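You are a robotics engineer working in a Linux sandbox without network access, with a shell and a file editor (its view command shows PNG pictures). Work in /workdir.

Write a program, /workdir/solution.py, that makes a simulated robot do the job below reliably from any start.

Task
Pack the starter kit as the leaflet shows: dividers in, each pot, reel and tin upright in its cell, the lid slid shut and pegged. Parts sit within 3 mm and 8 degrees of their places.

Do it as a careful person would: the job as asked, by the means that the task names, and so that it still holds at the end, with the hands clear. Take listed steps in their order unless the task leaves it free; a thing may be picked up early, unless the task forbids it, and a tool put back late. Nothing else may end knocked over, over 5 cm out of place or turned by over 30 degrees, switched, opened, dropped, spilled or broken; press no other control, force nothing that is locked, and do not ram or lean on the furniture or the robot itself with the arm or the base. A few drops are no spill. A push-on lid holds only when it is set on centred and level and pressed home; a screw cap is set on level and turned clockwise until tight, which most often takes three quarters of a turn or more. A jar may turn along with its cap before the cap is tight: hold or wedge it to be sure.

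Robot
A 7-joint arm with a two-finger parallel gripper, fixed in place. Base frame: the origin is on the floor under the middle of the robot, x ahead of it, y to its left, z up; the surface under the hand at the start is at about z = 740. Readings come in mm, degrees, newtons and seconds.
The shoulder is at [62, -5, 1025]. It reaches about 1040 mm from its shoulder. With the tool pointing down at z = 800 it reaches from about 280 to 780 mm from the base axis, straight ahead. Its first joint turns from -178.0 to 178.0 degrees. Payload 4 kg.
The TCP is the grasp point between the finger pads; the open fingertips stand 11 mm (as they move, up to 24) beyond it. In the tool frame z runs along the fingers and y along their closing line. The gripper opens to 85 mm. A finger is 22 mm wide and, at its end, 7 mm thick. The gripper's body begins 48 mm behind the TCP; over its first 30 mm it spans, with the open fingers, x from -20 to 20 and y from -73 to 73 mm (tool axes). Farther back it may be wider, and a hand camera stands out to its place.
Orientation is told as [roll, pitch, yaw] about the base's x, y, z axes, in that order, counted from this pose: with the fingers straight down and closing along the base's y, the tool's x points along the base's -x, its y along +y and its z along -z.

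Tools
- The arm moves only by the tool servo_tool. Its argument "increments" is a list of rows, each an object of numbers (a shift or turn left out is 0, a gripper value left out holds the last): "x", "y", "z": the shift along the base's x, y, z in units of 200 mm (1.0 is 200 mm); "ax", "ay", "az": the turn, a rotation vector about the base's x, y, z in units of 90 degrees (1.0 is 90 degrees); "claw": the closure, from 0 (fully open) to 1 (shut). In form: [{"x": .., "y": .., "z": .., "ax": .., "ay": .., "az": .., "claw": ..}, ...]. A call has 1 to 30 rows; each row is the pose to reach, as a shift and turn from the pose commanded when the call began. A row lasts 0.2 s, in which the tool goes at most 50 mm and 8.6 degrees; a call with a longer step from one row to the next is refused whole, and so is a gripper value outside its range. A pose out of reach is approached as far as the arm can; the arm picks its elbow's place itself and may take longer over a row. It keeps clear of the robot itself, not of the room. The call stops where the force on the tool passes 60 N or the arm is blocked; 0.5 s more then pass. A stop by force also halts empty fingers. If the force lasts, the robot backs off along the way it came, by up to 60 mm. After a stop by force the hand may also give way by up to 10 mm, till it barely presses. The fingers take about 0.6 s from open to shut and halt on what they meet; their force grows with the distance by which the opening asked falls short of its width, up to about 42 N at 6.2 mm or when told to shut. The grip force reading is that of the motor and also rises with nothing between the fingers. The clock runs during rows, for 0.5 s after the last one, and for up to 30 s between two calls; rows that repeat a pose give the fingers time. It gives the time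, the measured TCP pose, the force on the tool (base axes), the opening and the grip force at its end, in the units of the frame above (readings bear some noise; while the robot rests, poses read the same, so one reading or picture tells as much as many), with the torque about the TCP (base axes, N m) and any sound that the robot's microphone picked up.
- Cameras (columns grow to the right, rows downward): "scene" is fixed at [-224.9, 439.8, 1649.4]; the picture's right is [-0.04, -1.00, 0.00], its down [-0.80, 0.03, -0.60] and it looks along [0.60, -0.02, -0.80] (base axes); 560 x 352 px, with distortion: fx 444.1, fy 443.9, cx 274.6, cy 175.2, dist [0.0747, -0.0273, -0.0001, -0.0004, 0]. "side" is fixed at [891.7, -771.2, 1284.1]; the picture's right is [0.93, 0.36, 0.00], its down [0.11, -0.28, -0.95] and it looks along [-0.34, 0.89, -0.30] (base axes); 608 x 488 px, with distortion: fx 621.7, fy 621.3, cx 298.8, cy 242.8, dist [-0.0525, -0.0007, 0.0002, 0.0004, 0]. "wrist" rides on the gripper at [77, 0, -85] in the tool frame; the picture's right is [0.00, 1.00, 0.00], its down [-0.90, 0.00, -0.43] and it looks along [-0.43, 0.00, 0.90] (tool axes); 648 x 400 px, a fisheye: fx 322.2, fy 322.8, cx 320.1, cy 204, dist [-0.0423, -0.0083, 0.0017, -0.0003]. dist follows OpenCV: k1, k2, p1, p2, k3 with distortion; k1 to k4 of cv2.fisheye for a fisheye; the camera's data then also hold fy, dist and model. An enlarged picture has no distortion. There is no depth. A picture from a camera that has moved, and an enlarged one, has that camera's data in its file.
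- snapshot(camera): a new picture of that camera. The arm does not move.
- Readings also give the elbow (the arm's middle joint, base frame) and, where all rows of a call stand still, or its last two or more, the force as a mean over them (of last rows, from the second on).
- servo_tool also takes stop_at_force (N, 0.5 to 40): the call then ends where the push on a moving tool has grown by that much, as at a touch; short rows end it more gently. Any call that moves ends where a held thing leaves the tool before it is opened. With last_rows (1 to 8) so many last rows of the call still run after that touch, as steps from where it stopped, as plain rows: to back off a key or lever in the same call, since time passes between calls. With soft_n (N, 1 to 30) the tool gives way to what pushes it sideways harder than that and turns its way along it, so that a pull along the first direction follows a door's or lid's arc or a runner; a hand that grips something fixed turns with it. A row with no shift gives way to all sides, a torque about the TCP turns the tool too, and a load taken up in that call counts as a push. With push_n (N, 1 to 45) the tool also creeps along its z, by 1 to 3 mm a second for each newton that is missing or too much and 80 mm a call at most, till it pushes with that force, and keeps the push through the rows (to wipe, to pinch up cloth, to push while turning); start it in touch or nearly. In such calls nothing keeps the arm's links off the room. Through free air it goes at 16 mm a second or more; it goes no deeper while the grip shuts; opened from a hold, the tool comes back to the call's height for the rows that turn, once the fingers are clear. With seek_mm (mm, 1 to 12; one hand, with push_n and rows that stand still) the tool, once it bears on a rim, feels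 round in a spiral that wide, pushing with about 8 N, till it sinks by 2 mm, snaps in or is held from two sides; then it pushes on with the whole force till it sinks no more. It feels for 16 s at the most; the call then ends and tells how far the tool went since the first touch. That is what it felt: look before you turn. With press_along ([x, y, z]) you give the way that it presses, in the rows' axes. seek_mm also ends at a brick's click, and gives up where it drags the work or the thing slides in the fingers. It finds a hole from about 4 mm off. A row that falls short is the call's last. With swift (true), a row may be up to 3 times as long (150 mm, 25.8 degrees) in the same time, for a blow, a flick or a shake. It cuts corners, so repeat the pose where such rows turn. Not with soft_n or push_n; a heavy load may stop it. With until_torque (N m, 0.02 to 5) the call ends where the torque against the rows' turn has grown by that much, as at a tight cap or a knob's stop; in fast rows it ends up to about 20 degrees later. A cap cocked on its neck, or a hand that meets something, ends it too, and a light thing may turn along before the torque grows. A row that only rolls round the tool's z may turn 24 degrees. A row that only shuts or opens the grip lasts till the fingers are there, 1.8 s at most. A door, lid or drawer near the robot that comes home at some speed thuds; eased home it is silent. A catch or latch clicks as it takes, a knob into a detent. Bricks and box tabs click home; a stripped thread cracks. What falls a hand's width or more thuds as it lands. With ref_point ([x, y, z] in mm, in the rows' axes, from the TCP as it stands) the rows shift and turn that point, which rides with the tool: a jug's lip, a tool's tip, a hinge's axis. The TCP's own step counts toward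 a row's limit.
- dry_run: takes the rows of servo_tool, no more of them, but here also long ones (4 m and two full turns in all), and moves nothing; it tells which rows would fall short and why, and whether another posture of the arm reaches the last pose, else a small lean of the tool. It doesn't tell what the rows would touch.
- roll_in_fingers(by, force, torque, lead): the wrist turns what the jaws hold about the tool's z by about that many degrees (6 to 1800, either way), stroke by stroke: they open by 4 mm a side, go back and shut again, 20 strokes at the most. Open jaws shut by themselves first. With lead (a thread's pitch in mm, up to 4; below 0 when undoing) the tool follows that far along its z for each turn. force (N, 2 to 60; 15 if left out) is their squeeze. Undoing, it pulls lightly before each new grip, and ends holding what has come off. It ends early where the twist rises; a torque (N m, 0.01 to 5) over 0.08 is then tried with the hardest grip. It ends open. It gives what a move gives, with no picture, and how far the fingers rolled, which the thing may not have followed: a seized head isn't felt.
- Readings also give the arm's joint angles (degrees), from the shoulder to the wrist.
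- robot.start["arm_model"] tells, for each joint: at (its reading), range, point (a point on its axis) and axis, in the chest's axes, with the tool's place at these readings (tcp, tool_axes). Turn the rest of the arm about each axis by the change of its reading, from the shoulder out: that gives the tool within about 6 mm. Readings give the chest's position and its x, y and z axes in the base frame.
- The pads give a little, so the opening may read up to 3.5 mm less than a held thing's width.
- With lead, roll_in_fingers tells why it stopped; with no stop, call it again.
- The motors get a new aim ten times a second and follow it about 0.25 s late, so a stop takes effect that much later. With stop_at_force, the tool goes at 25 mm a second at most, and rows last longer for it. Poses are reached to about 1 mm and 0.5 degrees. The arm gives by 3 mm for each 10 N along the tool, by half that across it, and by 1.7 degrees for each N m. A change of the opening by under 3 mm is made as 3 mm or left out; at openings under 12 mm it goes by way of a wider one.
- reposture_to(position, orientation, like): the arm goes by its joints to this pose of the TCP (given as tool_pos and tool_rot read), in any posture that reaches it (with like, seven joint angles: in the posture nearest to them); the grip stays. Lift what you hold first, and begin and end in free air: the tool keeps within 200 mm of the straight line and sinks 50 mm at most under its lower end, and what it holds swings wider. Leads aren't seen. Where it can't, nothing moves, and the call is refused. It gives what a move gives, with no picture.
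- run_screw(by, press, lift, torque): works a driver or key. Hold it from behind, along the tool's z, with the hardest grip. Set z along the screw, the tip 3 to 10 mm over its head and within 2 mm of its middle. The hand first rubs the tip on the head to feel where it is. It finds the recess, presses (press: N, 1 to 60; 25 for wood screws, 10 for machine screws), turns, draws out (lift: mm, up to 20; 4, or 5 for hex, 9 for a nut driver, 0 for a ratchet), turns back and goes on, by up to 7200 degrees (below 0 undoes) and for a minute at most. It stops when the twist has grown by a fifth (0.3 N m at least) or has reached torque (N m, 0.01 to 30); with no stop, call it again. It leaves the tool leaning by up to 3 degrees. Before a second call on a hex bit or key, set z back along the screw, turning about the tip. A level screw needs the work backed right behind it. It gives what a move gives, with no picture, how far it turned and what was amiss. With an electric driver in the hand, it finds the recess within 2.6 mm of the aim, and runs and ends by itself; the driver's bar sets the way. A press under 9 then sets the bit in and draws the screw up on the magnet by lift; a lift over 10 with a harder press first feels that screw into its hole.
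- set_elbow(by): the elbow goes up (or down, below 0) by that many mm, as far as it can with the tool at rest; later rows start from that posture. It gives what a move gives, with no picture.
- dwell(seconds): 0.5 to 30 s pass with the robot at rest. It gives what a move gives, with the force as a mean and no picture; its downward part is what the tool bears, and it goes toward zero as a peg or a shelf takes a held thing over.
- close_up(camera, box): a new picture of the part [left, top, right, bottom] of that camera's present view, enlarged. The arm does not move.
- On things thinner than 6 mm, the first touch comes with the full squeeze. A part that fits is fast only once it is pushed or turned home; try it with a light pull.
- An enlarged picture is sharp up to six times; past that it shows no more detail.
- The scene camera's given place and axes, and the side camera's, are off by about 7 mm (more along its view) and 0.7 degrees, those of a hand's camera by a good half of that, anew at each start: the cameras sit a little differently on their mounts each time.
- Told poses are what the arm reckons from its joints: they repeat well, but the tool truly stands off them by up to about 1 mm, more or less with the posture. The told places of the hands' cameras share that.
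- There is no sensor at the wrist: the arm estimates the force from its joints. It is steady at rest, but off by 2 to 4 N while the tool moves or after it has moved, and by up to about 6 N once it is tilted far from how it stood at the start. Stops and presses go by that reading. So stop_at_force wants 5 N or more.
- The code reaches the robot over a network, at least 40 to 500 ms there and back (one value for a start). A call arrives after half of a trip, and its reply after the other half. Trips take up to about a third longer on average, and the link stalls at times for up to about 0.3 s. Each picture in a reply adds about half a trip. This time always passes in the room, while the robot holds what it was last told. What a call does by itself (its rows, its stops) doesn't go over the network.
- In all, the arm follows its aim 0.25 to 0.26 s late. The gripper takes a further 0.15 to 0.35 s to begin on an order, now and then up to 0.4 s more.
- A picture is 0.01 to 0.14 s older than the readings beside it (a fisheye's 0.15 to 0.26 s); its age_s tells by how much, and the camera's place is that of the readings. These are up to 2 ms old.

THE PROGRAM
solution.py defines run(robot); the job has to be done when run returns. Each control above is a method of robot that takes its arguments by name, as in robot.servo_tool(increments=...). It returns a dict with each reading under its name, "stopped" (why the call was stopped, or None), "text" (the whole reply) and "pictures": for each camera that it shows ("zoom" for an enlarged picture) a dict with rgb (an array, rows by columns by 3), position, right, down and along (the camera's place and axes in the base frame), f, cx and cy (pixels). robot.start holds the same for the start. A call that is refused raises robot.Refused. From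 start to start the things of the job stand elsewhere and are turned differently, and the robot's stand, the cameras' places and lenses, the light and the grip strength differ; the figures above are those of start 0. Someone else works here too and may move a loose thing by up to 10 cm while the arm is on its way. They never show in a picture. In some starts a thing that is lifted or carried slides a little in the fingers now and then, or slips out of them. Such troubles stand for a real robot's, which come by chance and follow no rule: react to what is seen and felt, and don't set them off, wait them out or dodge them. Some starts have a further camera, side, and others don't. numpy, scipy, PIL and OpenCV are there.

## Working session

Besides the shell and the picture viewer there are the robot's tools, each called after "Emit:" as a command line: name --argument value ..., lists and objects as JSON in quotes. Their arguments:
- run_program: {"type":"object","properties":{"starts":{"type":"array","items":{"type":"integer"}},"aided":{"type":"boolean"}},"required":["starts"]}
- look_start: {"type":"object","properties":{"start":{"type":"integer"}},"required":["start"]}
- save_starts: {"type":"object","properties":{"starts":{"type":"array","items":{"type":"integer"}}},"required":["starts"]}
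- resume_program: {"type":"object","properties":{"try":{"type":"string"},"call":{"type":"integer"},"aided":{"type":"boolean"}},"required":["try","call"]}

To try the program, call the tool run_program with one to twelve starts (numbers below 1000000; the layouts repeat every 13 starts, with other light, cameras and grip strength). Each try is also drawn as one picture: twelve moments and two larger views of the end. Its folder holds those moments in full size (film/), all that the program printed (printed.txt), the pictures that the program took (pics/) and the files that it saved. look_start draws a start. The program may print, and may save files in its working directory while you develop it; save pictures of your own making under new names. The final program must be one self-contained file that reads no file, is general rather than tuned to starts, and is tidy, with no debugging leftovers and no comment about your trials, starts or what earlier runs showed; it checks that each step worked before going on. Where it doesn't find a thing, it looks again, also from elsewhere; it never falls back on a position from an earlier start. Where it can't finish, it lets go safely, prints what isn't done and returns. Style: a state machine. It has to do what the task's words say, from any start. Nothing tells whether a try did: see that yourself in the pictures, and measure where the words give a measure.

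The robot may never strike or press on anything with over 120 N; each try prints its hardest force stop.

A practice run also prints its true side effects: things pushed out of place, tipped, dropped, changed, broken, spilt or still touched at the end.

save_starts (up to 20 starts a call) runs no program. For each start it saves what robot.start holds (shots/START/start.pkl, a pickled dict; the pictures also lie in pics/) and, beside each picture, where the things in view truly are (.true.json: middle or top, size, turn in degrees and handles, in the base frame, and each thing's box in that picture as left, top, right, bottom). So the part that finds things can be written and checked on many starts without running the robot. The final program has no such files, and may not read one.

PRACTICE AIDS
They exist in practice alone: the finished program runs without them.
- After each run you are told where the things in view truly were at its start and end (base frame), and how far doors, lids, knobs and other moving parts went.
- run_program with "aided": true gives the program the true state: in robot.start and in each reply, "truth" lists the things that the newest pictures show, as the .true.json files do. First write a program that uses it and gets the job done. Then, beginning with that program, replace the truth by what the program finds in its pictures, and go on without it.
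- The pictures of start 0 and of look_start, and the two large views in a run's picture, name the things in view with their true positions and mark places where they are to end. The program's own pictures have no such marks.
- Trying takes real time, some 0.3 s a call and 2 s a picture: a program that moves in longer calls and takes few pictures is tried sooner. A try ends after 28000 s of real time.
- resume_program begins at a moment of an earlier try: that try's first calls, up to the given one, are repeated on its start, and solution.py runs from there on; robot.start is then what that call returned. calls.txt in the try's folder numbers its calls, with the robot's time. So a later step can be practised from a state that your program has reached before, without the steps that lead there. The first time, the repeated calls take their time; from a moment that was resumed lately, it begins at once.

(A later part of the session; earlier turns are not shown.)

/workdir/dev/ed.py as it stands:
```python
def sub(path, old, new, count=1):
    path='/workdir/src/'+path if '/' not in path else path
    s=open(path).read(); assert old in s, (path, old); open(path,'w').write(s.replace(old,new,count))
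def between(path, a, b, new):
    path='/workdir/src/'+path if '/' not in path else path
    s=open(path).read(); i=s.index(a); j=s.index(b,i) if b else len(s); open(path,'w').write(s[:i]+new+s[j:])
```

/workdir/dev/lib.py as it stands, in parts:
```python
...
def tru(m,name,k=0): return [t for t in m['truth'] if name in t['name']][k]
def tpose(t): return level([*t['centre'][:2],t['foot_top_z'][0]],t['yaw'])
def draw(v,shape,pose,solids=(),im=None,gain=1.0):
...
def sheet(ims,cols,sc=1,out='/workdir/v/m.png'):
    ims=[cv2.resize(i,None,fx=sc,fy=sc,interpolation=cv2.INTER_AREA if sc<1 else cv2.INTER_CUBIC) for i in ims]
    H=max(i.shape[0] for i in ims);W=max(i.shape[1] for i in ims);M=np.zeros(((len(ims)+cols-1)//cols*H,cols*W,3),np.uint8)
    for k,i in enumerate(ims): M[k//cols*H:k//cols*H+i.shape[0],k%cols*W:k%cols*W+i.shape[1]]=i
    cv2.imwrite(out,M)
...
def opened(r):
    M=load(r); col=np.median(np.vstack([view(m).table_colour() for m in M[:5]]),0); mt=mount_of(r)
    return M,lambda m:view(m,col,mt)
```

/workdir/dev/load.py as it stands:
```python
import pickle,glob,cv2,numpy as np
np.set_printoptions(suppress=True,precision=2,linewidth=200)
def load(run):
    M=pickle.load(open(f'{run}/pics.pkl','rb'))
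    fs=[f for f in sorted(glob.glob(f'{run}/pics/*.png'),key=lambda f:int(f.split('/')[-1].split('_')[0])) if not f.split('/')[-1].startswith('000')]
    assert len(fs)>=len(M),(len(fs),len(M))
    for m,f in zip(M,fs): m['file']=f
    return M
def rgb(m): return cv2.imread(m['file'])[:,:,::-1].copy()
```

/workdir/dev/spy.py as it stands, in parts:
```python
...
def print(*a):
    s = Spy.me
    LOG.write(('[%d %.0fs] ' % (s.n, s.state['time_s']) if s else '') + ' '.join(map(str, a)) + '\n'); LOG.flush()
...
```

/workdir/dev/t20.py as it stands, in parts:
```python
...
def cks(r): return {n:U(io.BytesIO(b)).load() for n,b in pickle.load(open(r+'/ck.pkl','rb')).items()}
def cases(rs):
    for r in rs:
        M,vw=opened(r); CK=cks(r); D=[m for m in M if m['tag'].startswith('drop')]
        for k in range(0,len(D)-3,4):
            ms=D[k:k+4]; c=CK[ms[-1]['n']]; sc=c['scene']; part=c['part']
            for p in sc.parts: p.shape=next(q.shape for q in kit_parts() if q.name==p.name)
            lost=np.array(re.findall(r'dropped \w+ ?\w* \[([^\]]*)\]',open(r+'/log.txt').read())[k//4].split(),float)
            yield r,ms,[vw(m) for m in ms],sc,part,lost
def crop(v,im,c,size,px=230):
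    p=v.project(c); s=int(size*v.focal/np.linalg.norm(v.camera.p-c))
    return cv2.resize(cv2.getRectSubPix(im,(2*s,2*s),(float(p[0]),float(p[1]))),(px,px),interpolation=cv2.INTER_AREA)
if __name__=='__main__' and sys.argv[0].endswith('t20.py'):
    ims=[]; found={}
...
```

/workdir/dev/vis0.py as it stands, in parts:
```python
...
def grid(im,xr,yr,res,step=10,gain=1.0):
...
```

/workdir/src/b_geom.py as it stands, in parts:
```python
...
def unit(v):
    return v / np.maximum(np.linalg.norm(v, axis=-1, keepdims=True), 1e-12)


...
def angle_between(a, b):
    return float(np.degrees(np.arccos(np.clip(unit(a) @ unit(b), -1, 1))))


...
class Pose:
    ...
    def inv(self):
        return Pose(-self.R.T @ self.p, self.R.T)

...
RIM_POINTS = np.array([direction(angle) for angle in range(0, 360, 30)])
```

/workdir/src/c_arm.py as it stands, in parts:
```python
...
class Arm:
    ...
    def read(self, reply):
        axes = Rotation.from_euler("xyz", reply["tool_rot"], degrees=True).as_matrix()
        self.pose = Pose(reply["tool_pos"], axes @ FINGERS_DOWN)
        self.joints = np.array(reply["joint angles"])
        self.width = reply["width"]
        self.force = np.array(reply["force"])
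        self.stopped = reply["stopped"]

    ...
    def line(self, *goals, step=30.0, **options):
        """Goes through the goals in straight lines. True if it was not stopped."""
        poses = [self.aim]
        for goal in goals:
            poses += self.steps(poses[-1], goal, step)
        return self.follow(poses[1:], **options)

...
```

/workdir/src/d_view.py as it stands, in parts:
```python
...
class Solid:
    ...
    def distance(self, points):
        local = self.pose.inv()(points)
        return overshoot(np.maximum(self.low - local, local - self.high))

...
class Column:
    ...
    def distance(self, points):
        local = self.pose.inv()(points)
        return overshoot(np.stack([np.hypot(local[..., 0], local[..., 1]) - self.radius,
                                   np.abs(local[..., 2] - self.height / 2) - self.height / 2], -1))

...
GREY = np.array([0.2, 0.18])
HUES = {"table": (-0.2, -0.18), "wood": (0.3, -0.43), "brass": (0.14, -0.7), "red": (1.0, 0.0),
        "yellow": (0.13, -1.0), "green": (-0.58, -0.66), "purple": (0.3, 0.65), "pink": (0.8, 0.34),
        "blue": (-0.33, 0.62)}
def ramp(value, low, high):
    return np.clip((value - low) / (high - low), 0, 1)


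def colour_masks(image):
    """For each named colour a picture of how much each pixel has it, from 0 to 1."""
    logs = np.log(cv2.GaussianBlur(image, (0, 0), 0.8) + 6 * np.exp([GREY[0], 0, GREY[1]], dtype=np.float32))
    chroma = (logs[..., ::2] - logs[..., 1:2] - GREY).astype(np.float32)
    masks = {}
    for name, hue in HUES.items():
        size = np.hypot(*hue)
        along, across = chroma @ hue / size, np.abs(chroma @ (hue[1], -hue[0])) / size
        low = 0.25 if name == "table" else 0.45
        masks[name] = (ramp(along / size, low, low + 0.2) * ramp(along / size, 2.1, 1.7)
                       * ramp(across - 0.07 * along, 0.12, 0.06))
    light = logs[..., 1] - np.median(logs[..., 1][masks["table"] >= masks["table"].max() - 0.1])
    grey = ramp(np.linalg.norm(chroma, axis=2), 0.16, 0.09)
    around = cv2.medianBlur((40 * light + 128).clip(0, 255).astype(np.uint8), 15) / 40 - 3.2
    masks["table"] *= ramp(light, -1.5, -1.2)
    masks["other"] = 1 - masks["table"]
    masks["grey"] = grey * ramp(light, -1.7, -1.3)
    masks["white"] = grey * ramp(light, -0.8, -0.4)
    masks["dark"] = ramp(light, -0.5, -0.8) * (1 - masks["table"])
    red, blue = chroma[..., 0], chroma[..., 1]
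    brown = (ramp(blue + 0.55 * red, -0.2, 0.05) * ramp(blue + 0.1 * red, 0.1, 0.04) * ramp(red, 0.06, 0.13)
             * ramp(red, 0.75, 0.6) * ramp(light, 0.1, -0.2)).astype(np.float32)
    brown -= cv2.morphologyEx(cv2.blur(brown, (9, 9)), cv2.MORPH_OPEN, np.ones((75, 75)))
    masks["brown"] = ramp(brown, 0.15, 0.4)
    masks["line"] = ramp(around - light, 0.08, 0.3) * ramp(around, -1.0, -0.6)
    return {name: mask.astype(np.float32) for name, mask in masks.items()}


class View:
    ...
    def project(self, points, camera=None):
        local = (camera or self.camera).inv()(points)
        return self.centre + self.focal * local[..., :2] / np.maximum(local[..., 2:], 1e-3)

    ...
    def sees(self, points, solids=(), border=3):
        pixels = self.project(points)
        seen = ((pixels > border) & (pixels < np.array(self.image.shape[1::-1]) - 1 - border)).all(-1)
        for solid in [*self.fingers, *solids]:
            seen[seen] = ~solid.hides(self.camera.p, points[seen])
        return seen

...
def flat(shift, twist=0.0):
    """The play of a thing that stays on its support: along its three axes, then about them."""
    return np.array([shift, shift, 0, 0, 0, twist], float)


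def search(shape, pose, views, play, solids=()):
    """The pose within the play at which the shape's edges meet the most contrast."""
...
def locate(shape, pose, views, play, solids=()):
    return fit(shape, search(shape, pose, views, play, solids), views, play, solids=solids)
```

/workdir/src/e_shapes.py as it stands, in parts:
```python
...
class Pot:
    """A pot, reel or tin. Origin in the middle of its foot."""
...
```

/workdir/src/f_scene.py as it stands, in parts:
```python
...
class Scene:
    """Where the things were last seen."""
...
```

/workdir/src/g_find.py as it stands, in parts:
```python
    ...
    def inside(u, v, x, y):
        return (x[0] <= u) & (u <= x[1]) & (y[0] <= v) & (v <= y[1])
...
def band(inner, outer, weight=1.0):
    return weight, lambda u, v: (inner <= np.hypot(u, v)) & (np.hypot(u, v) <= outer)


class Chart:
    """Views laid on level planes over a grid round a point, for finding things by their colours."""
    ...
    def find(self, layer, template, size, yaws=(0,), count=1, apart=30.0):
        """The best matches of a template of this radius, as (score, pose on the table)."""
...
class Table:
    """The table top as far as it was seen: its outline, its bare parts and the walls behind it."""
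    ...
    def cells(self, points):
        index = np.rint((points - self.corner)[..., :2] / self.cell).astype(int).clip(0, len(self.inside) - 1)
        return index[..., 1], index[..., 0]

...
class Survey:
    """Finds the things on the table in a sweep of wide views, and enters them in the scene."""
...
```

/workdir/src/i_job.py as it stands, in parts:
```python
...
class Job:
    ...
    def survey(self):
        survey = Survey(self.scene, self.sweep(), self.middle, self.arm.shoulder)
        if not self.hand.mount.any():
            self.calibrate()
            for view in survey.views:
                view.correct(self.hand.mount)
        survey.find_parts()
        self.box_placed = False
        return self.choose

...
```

```bash
cd /workdir; cat > /tmp/t.py <<'EOF'
exec(open('/workdir/dev/lib.py').read())
ims=[]
def at(r,n):
    M,vw=opened('runs/022_start%d'%r); m=[m for m in M if m['n']<=n][-1]; return m,vw(m)
for r,n in ((78,50),(80,144),(81,221),(85,229),(88,143),(82,24)):
    m,v=at(r,n); ims.append(v.raw[:,:,::-1])
    if r==78: print([(t['name'],t['centre'],t['yaw']) for t in m['truth'] if 'long' in t['name']])
sheet(ims,3,0.62)
for r in (81,89):
    M=load('runs/022_start%d'%r)
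    print([(m['n'],t['centre'],t['yaw']) for m in M for t in m['truth'] if 'sliding' in t['name'] and 195<m['n']<218])
EOF
python /tmp/t.py; grep "found rack\|turn box" runs/022_start78/log.txt; grep "found white\|hole" runs/022_start88/log.txt
```

```text
[('long divider', [629.0, 270.0, 759.0], -82.0)]
[(197, [784.0, 154.0, 752.0], 125.0), (199, [784.0, 154.0, 752.0], 125.0), (201, [784.0, 154.0, 752.0], 125.0), (209, [770.0, 79.0, 752.0], 121.0), (211, [770.0, 79.0, 752.0], 121.0), (214, [770.0, 79.0, 752.0], 121.0), (216, [770.0, 79.0, 752.0], 121.0)]
[(196, [846.0, 208.0, 752.0], -112.0), (198, [846.0, 208.0, 752.0], -112.0), (200, [846.0, 208.0, 752.0], -112.0), (209, [857.0, 246.0, 752.0], -114.0), (211, [857.0, 246.0, 752.0], -114.0), (213, [857.0, 246.0, 752.0], -114.0), (216, [857.0, 246.0, 752.0], -114.0)]
[27 54s] found rack [0.91, 0.65] 0.85 err [0.7 0.  0. ] 0.5
[27 54s] turn box (0, -25, 0, 0, 0, 80) [-6.  56.5 74.5] ['red pot']
[37 84s] turn box (0, -25, 0, 0, 0, 80) [-6.  56.5 74.5] []
[63 136s] found rack [0.88, 0.66] 0.80 err [1.  0.5 0. ] 0.2
[26 50s] found white [0.98, 0.71]
[26 50s] hole [0.23, 0.0]
[157 309s] found white [0.98, 0.66]
[157 309s] hole [0.24, 0.0]
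[174 349s] found white [0.97, 0.68]
[174 349s] hole [0.25, 0.0]
[190 386s] found white [0.97, 0.69]
[190 386s] hole [0.2, 0.0]
[205 422s] found white [0.98, 0.67]
[205 422s] hole [0.24, 0.0]
[222 462s] found white [0.97, 0.68]
[222 462s] hole [0.25, 0.0]
[239 501s] found white [0.98, 0.68]
[239 501s] hole [0.22, 0.0]
```

View /workdir/v/m.png

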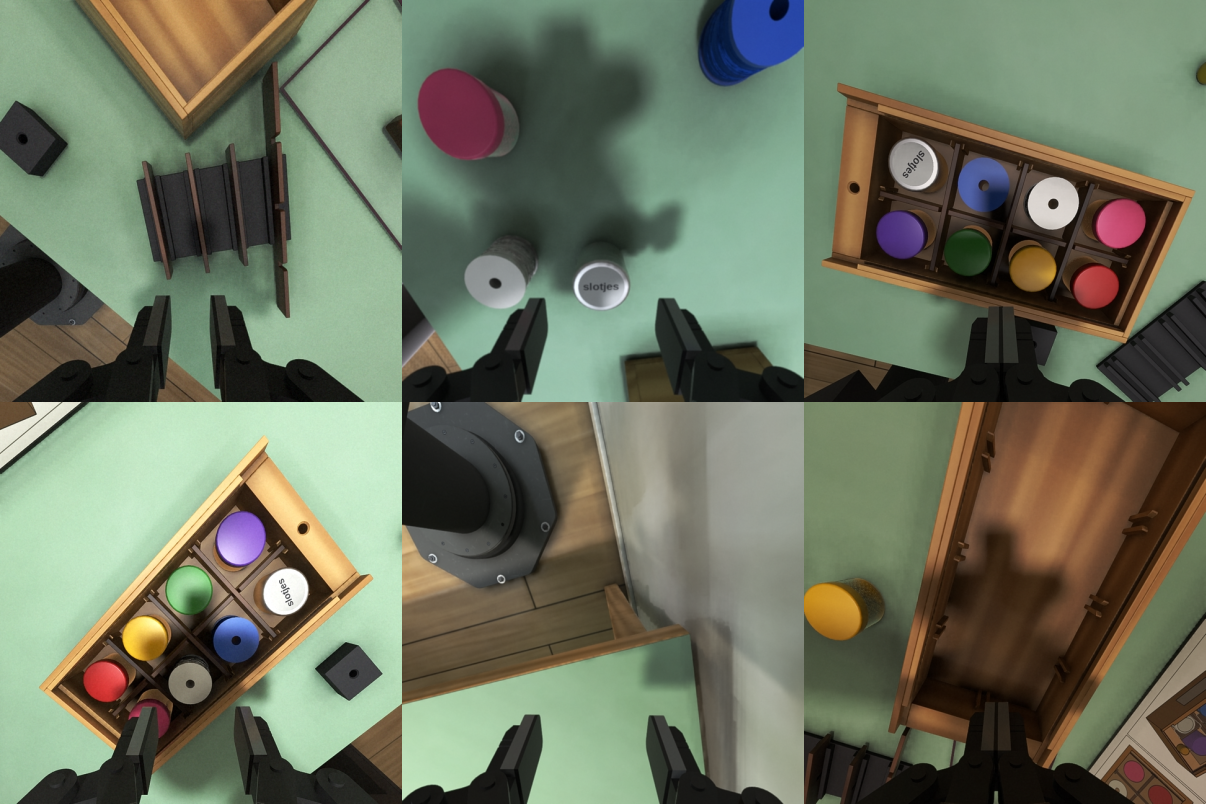

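```bash
cd /workdir; sed -n '/^\[21[6-9] /,/^\[246 /p' runs/022_start89/log.txt | grep -v "found\|hole\|leaflet\|result\|measure" | cut -c1-160; sed -n 225,245p runs/022_start89/calls.txt | cut -c1-200; cat > /tmp/t.py <<'EOF'
exec(open('/workdir/dev/lib.py').read())
ims=[]
for r in range(78,90):
    M,vw=opened('runs/022_start%d'%r); V=[vw(m) for m in M[:5]]
    mid=np.mean([m['tool_pos'] for m in M[2:3]],0); sh=np.array([62,-5,1025.]); mid=sh+unit((mid-sh)*[1,1,0])*620
    ch=Chart(V,mid); T=Table(ch,sh)
    im=np.zeros(ch.grid.shape[:2]+(3,),np.float32); n=np.zeros(ch.grid.shape[:2])
    for v,cl in zip(V,ch.clear):
        px=v.project(ch.grid).clip(-1e4,1e4).astype(np.float32); c=cv2.remap(cl,px,None,cv2.INTER_LINEAR)
        im+=cv2.remap(v.raw[:,:,::-1].astype(np.float32),px,None,cv2.INTER_LINEAR)*c[...,None]; n+=c
    im=(im/np.maximum(n,.5)[...,None]).clip(0,255).astype(np.uint8).copy()
    cv2.drawContours(im,cv2.findContours(T.inside.astype(np.uint8),0,2)[0],-1,(255,0,255),2)
    d=T.distance(ch.grid); im[(d<0)]//=2; im[(d<0),2]+=60
    c=T.cells(sh); cv2.circle(im,(int(c[1]),int(c[0])),8,(0,255,255),-1)
    ims.append(im[::-1])
sheet(ims,4,0.58)
EOF
python /tmp/t.py
```

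```text
[218 439s] == choose lid
[218 439s] == make_room lid
[218 439s] == choose lid
[218 439s] == inspect lid
[220 450s] box 0.98 [ 0.2 -0.9] -0.04 err [-0. -0.  0.] -0.3
[220 450s] == fetch_lid lid
[222 454s] fetch tilt 45 14 [13.1  0.  30.6]
[225 464s] take lid 14.0 [ 0.4  0.4 -0.2]
[232 487s] == pick_lid lid
[239 499s] take lid 14.0 [0.5 0.  0.6]
[239 499s] == slide_lid lid
[242 506s] short [-112.3  199.7   -1.6] [ -0.3   0.  -48.3] [  23.6   80.6  -99.3   59.4  -93.6 -103.   175.4] (np.float64(605.9571535768124), 63.85565696561303
[242 506s] Trouble: the arm fell short of its goal.
[242 506s] == recover lid
[242 506s] == put_back lid
[245 517s] short [  1.   -0.4 -20.8] [ 0.2 -0.  -0.3] [  69.4   63.3  -13.4   53.8 -166.8  -63.9  118.5] (np.float64(659.2393618950751), 65.89286688783535, np.f
[245 517s] Trouble: the arm fell short of its goal.
[245 517s] == recover lid
[245 517s] == put_back lid
[251 528s] == survey lid
[264 562s] == choose lid
[264 562s] == make_room lid
[264 562s] == choose lid
[264 562s] == inspect lid
[266 574s] box 0.99 [ 1.1 -0.6] -0.06 err [ 0.5 -0.1  0. ] -0.4
[266 574s] == fetch_lid lid
[266 574s] == pick_lid lid
[271 584s] take lid 14.0 [0.4 0.3 0.1]
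[271 584s] == slide_lid lid
[275 594s] held lid tool [-0.6  0.4  0.3] tilt 0
[275 594s] box 1.00 [ 0.6 -0.6] 0.02 err [ 0.4 -1.   0. ] -0.3
[278 598s]  in hand 0.87 [0.08, 0.03, -1.36] [-0.28, 0.21, 0.08]
[282 607s]    entered [197.7   0.4  51.8] [ 0.  -0.1 -0.1] [ 1.5  0.3 -1.5]
[284 617s]    shut [ 0.8 -0.1 52.1] [-0.1 -0.1 -0.1] [ 4.   0.3 -4.5]
[286 620s] == check_lid lid
[288 622s] box 0.97 [-0.8 -0.2] -0.02 err [-0.3 -0.5  0. ] -0.4
[288 622s] == choose lid
[288 622s] == lay_down peg
[295 640s] take peg 15.6 [ 0.  -0.3 -0.1]
[301 654s] == choose peg
[301 654s] == pick_lying peg
[308 670s] take peg 15.6 [-0.2 -0.4  0. ]
[308 670s] == insert_peg peg
[310 676s] held peg tool [5.2 0.4 6.2] tilt 51
[310 676s] box 0.99 [-0.2  0.6] 0.01 err [0.1 0.  0. ] -0.3
[312 683s]    in [110.4   0.2  46.9] tilt 0.2 [-0.8 -0.2 -0.6] [-0.26, -0.05, -0.16] None
[314 686s] == press_peg peg
[317 695s]   stop: stopped in row 15: the force on the tool changed by as much as was asked; the commanded pose now lies on the r
[317 695s] press 1.6650371037268314 [-0.4  0.6  0.8] stopped in row 15: the force on the tool changed by as much as was asked; the commanded pose now lies on th
[318 697s] == choose peg
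[318 697s] == finish None
[319 698s] The kit is packed, shut and pegged.
225 463.6 s servo_tool
226 469.2 s servo_tool
227 474.5 s servo_tool
228 479.8 s servo_tool
229 482.1 s set_elbow
230 483.8 s servo_tool
231 485.3 s servo_tool
232 487.0 s servo_tool
233 489.0 s servo_tool
234 491.9 s servo_tool
235 493.4 s set_elbow
236 493.6 s close_up
237 495.7 s servo_tool
238 497.4 s servo_tool
239 498.7 s servo_tool
240 503.1 s servo_tool
241 505.5 s servo_tool
242 506.5 s set_elbow
243 507.9 s servo_tool
244 513.2 s servo_tool
245 517.0 s set_elbow
```

View /workdir/v/m.png

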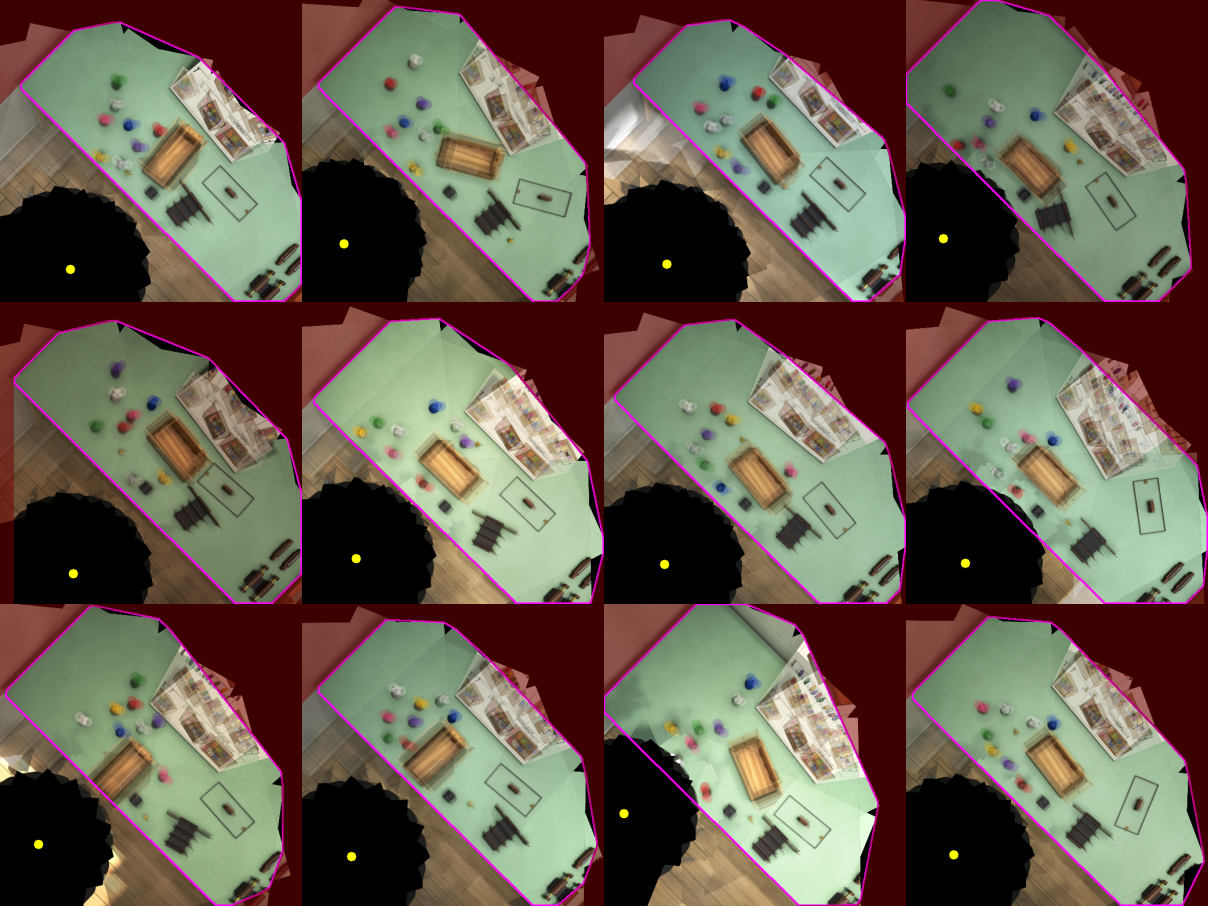

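```bash
cd /workdir; python - <<'EOF'
import re,glob,numpy as np
for r in sorted(glob.glob('runs/022_*')):
    out=[]
    for l in open(r+'/log.txt'):
        g=re.search(r'held (.*) tool \[([^\]]*)\]',l)
        if g and 'peg' not in g.group(1):
            v=np.array(g.group(2).split(),float)
            if np.abs(v).max()>2: out.append((g.group(1),v.tolist()))
    print(r[-2:],out)
EOF
grep -l "slipped\|left the tool" runs/0[01]*/log.txt runs/02*/log.txt | tr '\n' ' '; grep -h "left the tool" runs/*/log.txt | head -3
```

```text
78 [('green pot', [2.7, -0.1, 1.4])]
79 []
80 []
81 [('lid', [-2.2, -0.2, 0.1])]
82 []
83 [('lid', [-0.0, -0.5, 5.2])]
84 []
85 []
86 [('lid', [-2.2, 0.1, -0.1])]
87 []
88 []
89 []
runs/010_start5/log.txt runs/013_start6/log.txt runs/017_start52/log.txt runs/018_start66/log.txt runs/018_start74/log.txt runs/018_start76/log.txt runs/018_start77/log.txt runs/021_start70/log.txt [228 418s]   stop: stopped in row 3: the held thing left the tool; the commanded pose is now the measured one
[92 209s]   stop: stopped in row 4: the held thing left the tool; the commanded pose is now the measured one
[78 145s]   stop: stopped in row 5: the held thing left the tool; the commanded pose is now the measured one
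```

```bash
cd /workdir; cat dev/t9.py; cat > /tmp/t.py <<'EOF'
exec(open('/workdir/dev/t20.py').read().split("if __name__")[0])
import sys
for r in sorted(glob.glob('runs/022_*'))+sorted(glob.glob('runs/018_*'))+sorted(glob.glob('runs/02[01]_*')):
    M,vw=opened(r); V=[vw(m) for m in M[:5]]
    try: c=list(cks(r).values())[0]
    except Exception as e: print(r,e); continue
    sc=Scene()
    try: S=Survey(sc,V,c['middle'],c['shoulder'])
    except Trouble as t: print(r,t); continue
    T={t['name']:np.array(t['centre']) for m in M[:5] for t in m['truth']}
    out=r[-2:]
    for colour in ('white',):
        layer=S.chart.layer(colour,41)*(sc.table.distance(S.chart.grid)>60)
        for score,pose in S.chart.find(layer,[band(0,17),band(24,30,-0.8)],32,count=4):
            P,sh=locate(Pot('white reel').tops[0],pose,V,flat(7))
            P2,sh2=locate(Pot('white reel'),pose,V,flat(7))
            near=min(T,key=lambda n:np.linalg.norm(T[n][:2]-P.p[:2])); d=np.linalg.norm(T[near][:2]-P.p[:2])
            out+=' | %s %.2f %.2f %.2f'%(near[:5] if d<8 else '  -  ',score,sh,sh2)
    print(out)
EOF
sed -i 's/^for _f in sorted(_g.glob(.\/workdir\/src\/\[a-g\]_\*.py.)): exec(compile(open(_f).read(),_f,.exec.))/for _f in sorted(_g.glob("\/workdir\/src\/[a-g]_*.py")): exec(compile("".join(l if not l.endswith("  #D\\n") else "\\n" for l in open(_f)),_f,"exec"))/' dev/lib.py; head -2 dev/lib.py; python /tmp/t.py
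```

```text
exec(open('/workdir/dev/lib.py').read())
import time,sys
src=open('/workdir/dev/helpers.py').read(); exec(src[:src.index('JOB = None')])
def true(n): return [t for t in T if n in t['name']]
np.set_printoptions(precision=1)
for r in sys.argv[1:]:
    r,k=(r.split(':')+[0])[:2]
    V,T=survey('runs/'+r,int(k)); print('==',r); t0=time.time(); sc=Scene()
    s=Survey(sc,V,np.array([450,400,740.]),np.array([60,0,1025.])); s.find_parts()
    print('%.1fs'%(time.time()-t0),[(p.name,err(p.pose,p.name) if p.pose else None) for p in sc.parts[4:] if p.pose is None or nearest(p.pose,p.name) is None or np.linalg.norm((p.pose.p-nearest(p.pose,p.name)['centre'])[:2])>4])
import glob as _g
for _f in sorted(_g.glob("/workdir/src/[a-g]_*.py")): exec(compile("".join(l if not l.endswith("  #D\n") else "\n" for l in open(_f)),_f,"exec"))
78 | clasp 0.98 0.57 0.42 | white 0.87 1.00 0.88 |   -   0.31 0.24 0.18 |   -   0.19 0.45 0.27
79 | clasp 0.97 0.44 0.49 | white 0.85 0.71 0.70 |   -   0.41 0.26 0.07 |   -   0.22 0.08 0.04
80 | clasp 0.99 0.39 0.45 | white 0.86 0.89 0.72 |   -   0.23 0.14 0.15 |   -   0.09 0.08 0.05
81 | clasp 0.99 0.70 0.55 | white 0.87 1.00 0.86 |   -   0.41 0.13 0.09 |   -   0.33 0.12 0.05
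82 | clasp 0.92 0.42 0.39 | white 0.78 0.73 0.58 |   -   0.42 0.24 0.12 |   -   0.19 0.15 0.13
83 | clasp 0.98 0.46 0.62 | white 0.91 0.97 0.83 |   -   0.41 0.08 0.06 |   -   0.31 0.10 0.04
84 | clasp 0.99 0.49 0.51 | white 0.83 0.96 0.72 |   -   0.32 0.04 0.10 |   -   0.23 0.11 0.08
85 | clasp 0.98 0.65 0.64 | white 0.91 0.97 0.79 |   -   0.34 0.10 0.06 |   -   0.32 0.09 0.04
86 | clasp 0.98 0.49 0.46 | white 0.88 1.00 0.79 |   -   0.32 0.13 0.06 |   -   0.32 0.14 0.11
87 | clasp 0.99 0.69 0.48 | white 0.82 0.96 0.79 |   -   0.38 0.14 0.12 |   -   0.24 0.09 0.03
88 | clasp 0.98 0.49 0.41 |   -   0.67 0.10 0.06 | white 0.65 0.68 0.63 |   -   0.59 0.14 0.08
89 | clasp 0.97 0.62 0.51 | white 0.91 1.00 0.84 |   -   0.27 0.13 0.11 |   -   0.22 0.18 0.10
65 | clasp 0.98 0.81 0.52 | white 0.91 0.94 0.79 |   -   0.23 0.21 0.19 |   -   0.16 0.23 0.19
66 | clasp 0.99 0.48 0.53 | white 0.81 1.00 0.77 |   -   0.58 0.24 0.14 |   -   0.22 0.14 0.09
69 | clasp 0.97 0.54 0.58 |   -   0.29 0.15 0.17 |   -   0.28 0.25 0.10 |   -   0.20 0.55 0.15
74 | clasp 0.97 0.65 0.41 | white 0.81 1.00 0.82 |   -   0.25 0.18 0.10 |   -   0.21 0.09 0.07
76 | clasp 0.98 0.53 0.55 | white 0.86 0.54 0.57 |   -   0.29 0.14 0.11 |   -   0.23 0.12 0.08
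77 | clasp 0.97 0.56 0.52 | white 0.88 1.00 0.75 |   -   0.22 0.16 0.08 |   -   0.21 0.12 0.07
67 | clasp 0.96 0.50 0.48 | white 0.88 1.00 0.83 |   -   0.09 0.16 0.12 |   -   0.09 0.20 0.18
68 | clasp 0.98 0.66 0.53 | white 0.91 0.98 0.81 |   -   0.40 0.10 0.12 |   -   0.37 0.18 0.07
69 | clasp 0.98 0.54 0.52 | white 0.88 1.00 0.69 |   -   0.20 0.15 0.12 |   -   0.18 0.17 0.17
70 | clasp 1.00 0.48 0.54 | white 0.88 0.98 0.82 |   -   0.33 0.11 0.14 |   -   0.29 0.09 0.00
71 | clasp 0.99 0.54 0.54 | white 0.80 1.00 0.83 |   -   0.33 0.30 0.15 |   -   0.31 0.09 0.19
73 | clasp 0.99 0.64 0.56 | white 0.87 0.99 0.84 |   -   0.32 0.08 0.09 |   -   0.31 0.14 0.08
67 | clasp 0.96 0.51 0.53 | white 0.88 1.00 0.84 |   -   0.16 0.17 0.12 |   -   0.09 0.19 0.17
70 | clasp 0.99 0.45 0.59 | white 0.88 0.99 0.80 |   -   0.32 0.11 0.13 |   -   0.28 0.08 0.17
75 | clasp 0.98 0.46 0.37 |   -   0.57 0.25 0.15 |   -   0.17 0.17 0.11 |   -   0.15 0.10 0.04
```

```bash
cd /workdir; grep -h " hole " runs/022_*/log.txt runs/018*/log.txt runs/02[01]*/log.txt | sed 's/.*hole//' | sort | uniq | tr '\n' ' '; echo; grep -h -B1 " top " runs/022_*/log.txt | grep -v "^--" | paste - - | awk '{print $4,$5,$6,$(NF-1),$NF}' | sort | awk '{k=$1" "$2; s[k]=s[k]" "$3"/"$4"/"$5} END {for (k in s) print k, s[k]}'; grep -h "result.*colour" runs/022_*/log.txt | awk '{k=$4; if (!(k in m) || $NF<m[k]) m[k]=$NF} END {for (k in m) print k, m[k]}'
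```

```text
 [0.15000000596046448, 0.8500000238418579]  [0.1599999964237213, 0.6000000238418579]  [0.1599999964237213, 0.6200000047683716]  [0.17000000178813934, 0.5]  [0.18000000715255737, 0.5600000023841858]  [0.18000000715255737, 0.5799999833106995]  [0.18000000715255737, 0.6800000071525574]  [0.1899999976158142, 0.6200000047683716]  [0.1899999976158142, 0.6299999952316284]  [0.1899999976158142, 0.75]  [0.2, 0.0]  [0.20000000298023224, 0.47999998927116394]  [0.20000000298023224, 0.550000011920929]  [0.20000000298023224, 0.5899999737739563]  [0.20000000298023224, 0.6000000238418579]  [0.20000000298023224, 0.6299999952316284]  [0.20000000298023224, 0.8399999737739563]  [0.20999999344348907, 0.6200000047683716]  [0.20999999344348907, 0.6499999761581421]  [0.20999999344348907, 0.6700000166893005]  [0.20999999344348907, 0.6800000071525574]  [0.20999999344348907, 0.699999988079071]  [0.20999999344348907, 0.7799999713897705]  [0.20999999344348907, 0.8299999833106995]  [0.2199999988079071, 0.5600000023841858]  [0.2199999988079071, 0.6000000238418579]  [0.2199999988079071, 0.6100000143051147]  [0.2199999988079071, 0.6499999761581421]  [0.2199999988079071, 0.6600000262260437]  [0.2199999988079071, 0.6800000071525574]  [0.2199999988079071, 0.6899999976158142]  [0.2199999988079071, 0.7699999809265137]  [0.2199999988079071, 0.800000011920929]  [0.22, 0.0]  [0.23, 0.0]  [0.23000000417232513, 0.6299999952316284]  [0.23000000417232513, 0.6600000262260437]  [0.23000000417232513, 0.7099999785423279]  [0.23000000417232513, 0.7300000190734863]  [0.23999999463558197, 0.6399999856948853]  [0.23999999463558197, 0.7099999785423279]  [0.24, 0.0]  [0.25, 0.0]  [0.25, 0.6899999976158142]  [0.25, 0.7699999809265137]  [0.25999999046325684, 0.800000011920929]  [0.27, 0.0]  [0.27000001072883606, 0.699999988079071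]  [0.2800000011920929, 0.6800000071525574]  [0.2800000011920929, 0.699999988079071]  [0.2800000011920929, 0.8399999737739563] 
clasp tin  0.46/0.92/0.13 0.49/0.81/0.08 0.49/0.89/0.17 0.49/0.92/0.00 0.52/0.43/0.00 0.52/0.92/0.08 0.57/0.85/0.03 0.60/0.91/0.00 0.65/0.78/0.00 0.65/0.92/0.38 0.70/0.15/0.00 0.83/0.92/0.71
red pot  0.80/0.92/0.00 0.80/0.92/0.25 0.82/0.92/0.00 0.83/0.92/0.00 0.87/0.81/0.00 0.87/0.92/0.00 0.89/0.92/0.24 0.90/0.92/0.00 0.90/0.92/0.00 0.90/0.92/0.04 0.93/0.92/0.00 0.93/0.92/0.02
green pot  0.66/0.92/0.07 0.70/0.86/0.09 0.74/0.80/0.11 0.75/0.92/0.12 0.76/0.92/0.11 0.78/0.92/0.19 0.80/0.92/0.00 0.85/0.89/0.03 0.86/0.92/0.07 0.88/0.92/0.05 0.95/0.92/0.08
blue reel  0.75/0.77/0.63 0.77/0.64/0.73 0.81/0.92/0.67 0.85/0.67/0.86 0.85/0.92/0.85 0.85/0.92/0.91 0.92/0.92/0.85 0.92/0.92/0.92 0.95/0.88/0.91 0.97/0.36/0.80 0.97/0.92/0.87
white reel  0.73/0.92/0.76 0.82/0.92/0.59 0.82/0.92/0.72 0.84/0.92/0.75 0.86/0.92/0.74 0.88/0.92/0.67 0.89/0.92/0.69 0.89/0.92/0.78 0.91/0.92/0.72 0.92/0.92/0.66 0.94/0.32/0.72 0.98/its/cell. 1.00/0.04/0.69 1.00/0.16/0.67 1.00/0.17/0.68 1.00/0.18/0.68 1.00/0.20/0.68 1.00/0.20/0.71 1.00/0.27/0.72 1.00/its/cell. 1.00/its/cell. 1.00/its/cell. 1.00/its/cell. 1.00/its/cell. 1.00/its/cell. 1.00/its/cell.
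purple pot  0.77/0.92/0.00 0.81/0.91/0.00 0.85/0.92/0.00 0.85/0.92/0.00 0.86/0.85/0.00 0.90/0.92/0.00 0.92/0.92/0.00 0.93/0.90/0.00 0.98/0.92/0.00 0.99/0.92/0.00 1.00/0.91/0.02 1.00/0.92/0.40
pink pot  0.78/0.92/0.01 0.81/0.92/0.00 0.81/0.92/0.05 0.86/0.92/0.00 0.88/0.92/0.00 0.89/0.92/0.00 0.90/0.92/0.00 0.90/0.92/0.07 0.94/0.92/0.00 0.95/0.84/0.04 0.96/0.92/0.00
yellow pot  0.73/0.37/0.01 0.80/0.92/0.10 0.82/0.86/0.00 0.84/0.92/0.00 0.85/0.69/0.00 0.87/0.68/0.10 0.88/0.00/0.00 0.88/0.14/0.00 0.88/0.92/0.12 0.89/0.88/0.03 0.94/0.62/0.00 0.95/0.91/0.05 0.96/0.00/0.00 0.96/0.58/0.01 0.98/its/cell. 0.98/its/cell. 1.00/its/cell.
clasp 0.82
purple 0.65
red 0.57
white 0.33
yellow 0.33
pink 0.50
blue 0.80
green 0.57
```

```bash
cd /workdir; cat > /tmp/t.py <<'EOF'
exec(open('/workdir/dev/lib.py').read())
D={}
for r in sorted(glob.glob('runs/022_*'))+sorted(glob.glob('runs/018_*')):
    M,vw=opened(r)
    for m in M[::2]:
        v=vw(m); b=[t for t in m['truth'] if 'kit box' in t['name']]
        logs=None
        for t in m['truth']:
            if ('pot' in t['name'] or 'reel' in t['name'] or 'tin' in t['name']) and t['tilt']<5:
                pts=np.array([*t['centre'][:2],t['foot_top_z'][1]])+12*RIM_POINTS
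                inb=t['foot_top_z'][0]>745
                if t['foot_top_z'][0]<750 and v.sees(pts).all() and angle_between(v.camera.p-pts[0],Z)<30:
                    if logs is None:
                        logs=np.log(cv2.GaussianBlur(v.image,(0,0),0.8)+6*np.exp([GREY[0],0,GREY[1]],dtype=np.float32)); ch=logs[...,::2]-logs[...,1:2]-GREY
                    ix=tuple(v.project(pts).round().astype(int).T[::-1])
                    D.setdefault(t['name'].split()[0],[]).append([*np.median(ch[ix],0),inb,np.median(logs[ix][:,1])])
im=np.full((700,900,3),255,np.uint8); col=dict(red=(0,0,255),yellow=(0,200,220),green=(0,160,0),purple=(160,0,120),pink=(180,100,255),white=(120,120,120),blue=(255,0,0),clasp=(0,0,0))
P=lambda c:(int(380+200*c[0]),int(250-200*c[1]))
for k,a in D.items():
    for c in a: cv2.circle(im,P(c),2 if c[2] else 1,col[k],1 if c[2] else -1)
for k,h in HUES.items(): cv2.line(im,P((0,0)),P(np.array(h)*2.1),(200,200,200),1); cv2.putText(im,k,P(h),0,.5,(0,0,0))
cv2.imwrite('v/m.png',im); pickle.dump(D,open('/tmp/tops.pkl','wb'))
EOF
python /tmp/t.py
```

```text
(no output)
```

View /workdir/v/m.png

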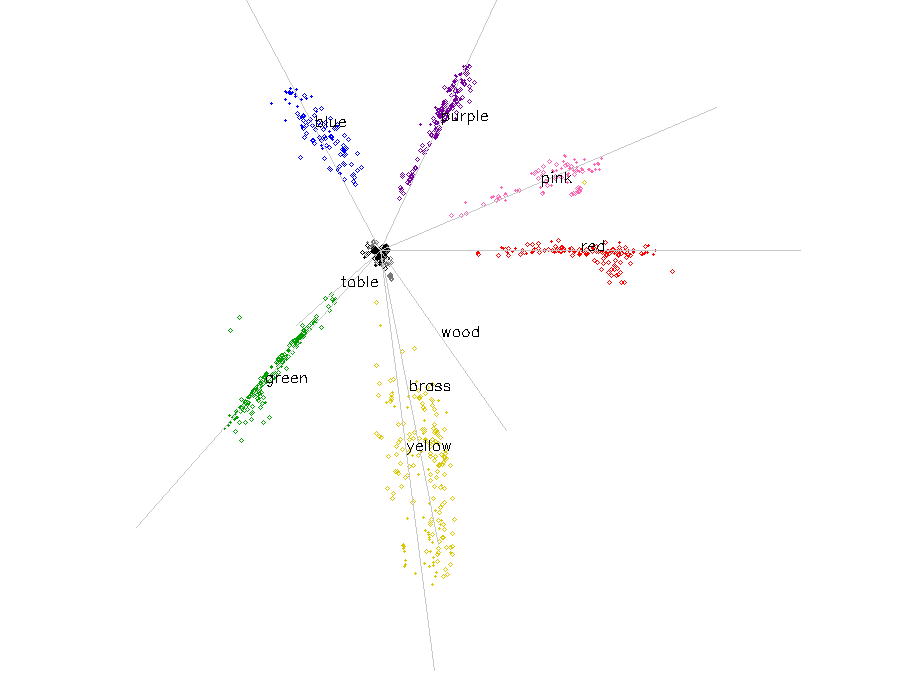

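```bash
cd /workdir; cat > /tmp/e.py <<'EOF'
exec(open('/workdir/dev/ed.py').read())
sub('d_view.py', '"yellow": (0.13, -1.0)', '"yellow": (0.22, -1.05)')
sub('d_view.py', """    grey = ramp(np.linalg.norm(chroma, axis=2), 0.16, 0.09)
""", """    tint = np.linalg.norm(chroma, axis=2)
""")
sub('d_view.py', """    masks["grey"] = grey * ramp(light, -1.7, -1.3)
    masks["white"] = grey * ramp(light, -0.8, -0.4)
""", """    masks["grey"] = ramp(tint, 0.24, 0.16) * ramp(light, -1.7, -1.3) * (1 - masks["table"])
    masks["white"] = ramp(tint, 0.16, 0.09) * ramp(light, -0.8, -0.4)
""")
EOF
python /tmp/e.py; cat > /tmp/t.py <<'EOF'
exec(open('/workdir/dev/t20.py').read().split("if __name__")[0])
ims=[]
for r,ms,V,sc,part,lost in cases(sorted(glob.glob('runs/021_*'))):
    ts=[t for t in ms[-1]['truth'] if part.name.split()[0] in t['name']]
    if not ts: continue
    t=ts[0]; c=np.array(t['centre'],float); print(r[-2:],part.name,t['tilt'],t['foot_top_z'],sc.box.inv()(c).round())
    if t['foot_top_z'][0]<743 and t['tilt']<5: continue
    for v in V[:3]:
        ims.append(crop(v,(255*(v.raw[:,:,::-1]/255.)**.75).astype(np.uint8),c,38,135))
sheet(ims,9)
EOF
python /tmp/t.py
```

```text
67 green pot 0 [740.0, 780.0] [-151.  121.   20.]
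67 white reel 0 [803.0, 843.0] [-106.  -55.   83.]
67 pink pot 90 [741.0, 792.0] [-87. -23.  27.]
67 purple pot 90 [740.0, 793.0] [77. 27. 27.]
67 blue reel 90 [745.0, 788.0] [ 22. -25.  27.]
70 white reel 0 [748.0, 788.0] [-33. -27.  28.]
70 clasp tin 90 [741.0, 792.0] [79. 33. 27.]
70 yellow pot 0 [740.0, 780.0] [-203.  -23.   20.]
70 purple pot 0 [740.0, 780.0] [-34. 111.  20.]
70 blue reel 90 [740.0, 793.0] [ 18. -25.  27.]
70 red pot 90 [741.0, 792.0] [-85. -34.  27.]
75 green pot 0 [740.0, 780.0] [173.  77.  20.]
75 pink pot 90 [748.0, 786.0] [-38. -26.  27.]
75 red pot 0 [748.0, 788.0] [-86.  25.  28.]
75 yellow pot 0 [748.0, 788.0] [27. 23. 28.]
75 blue reel 0 [748.0, 788.0] [ 20. -30.  28.]
```

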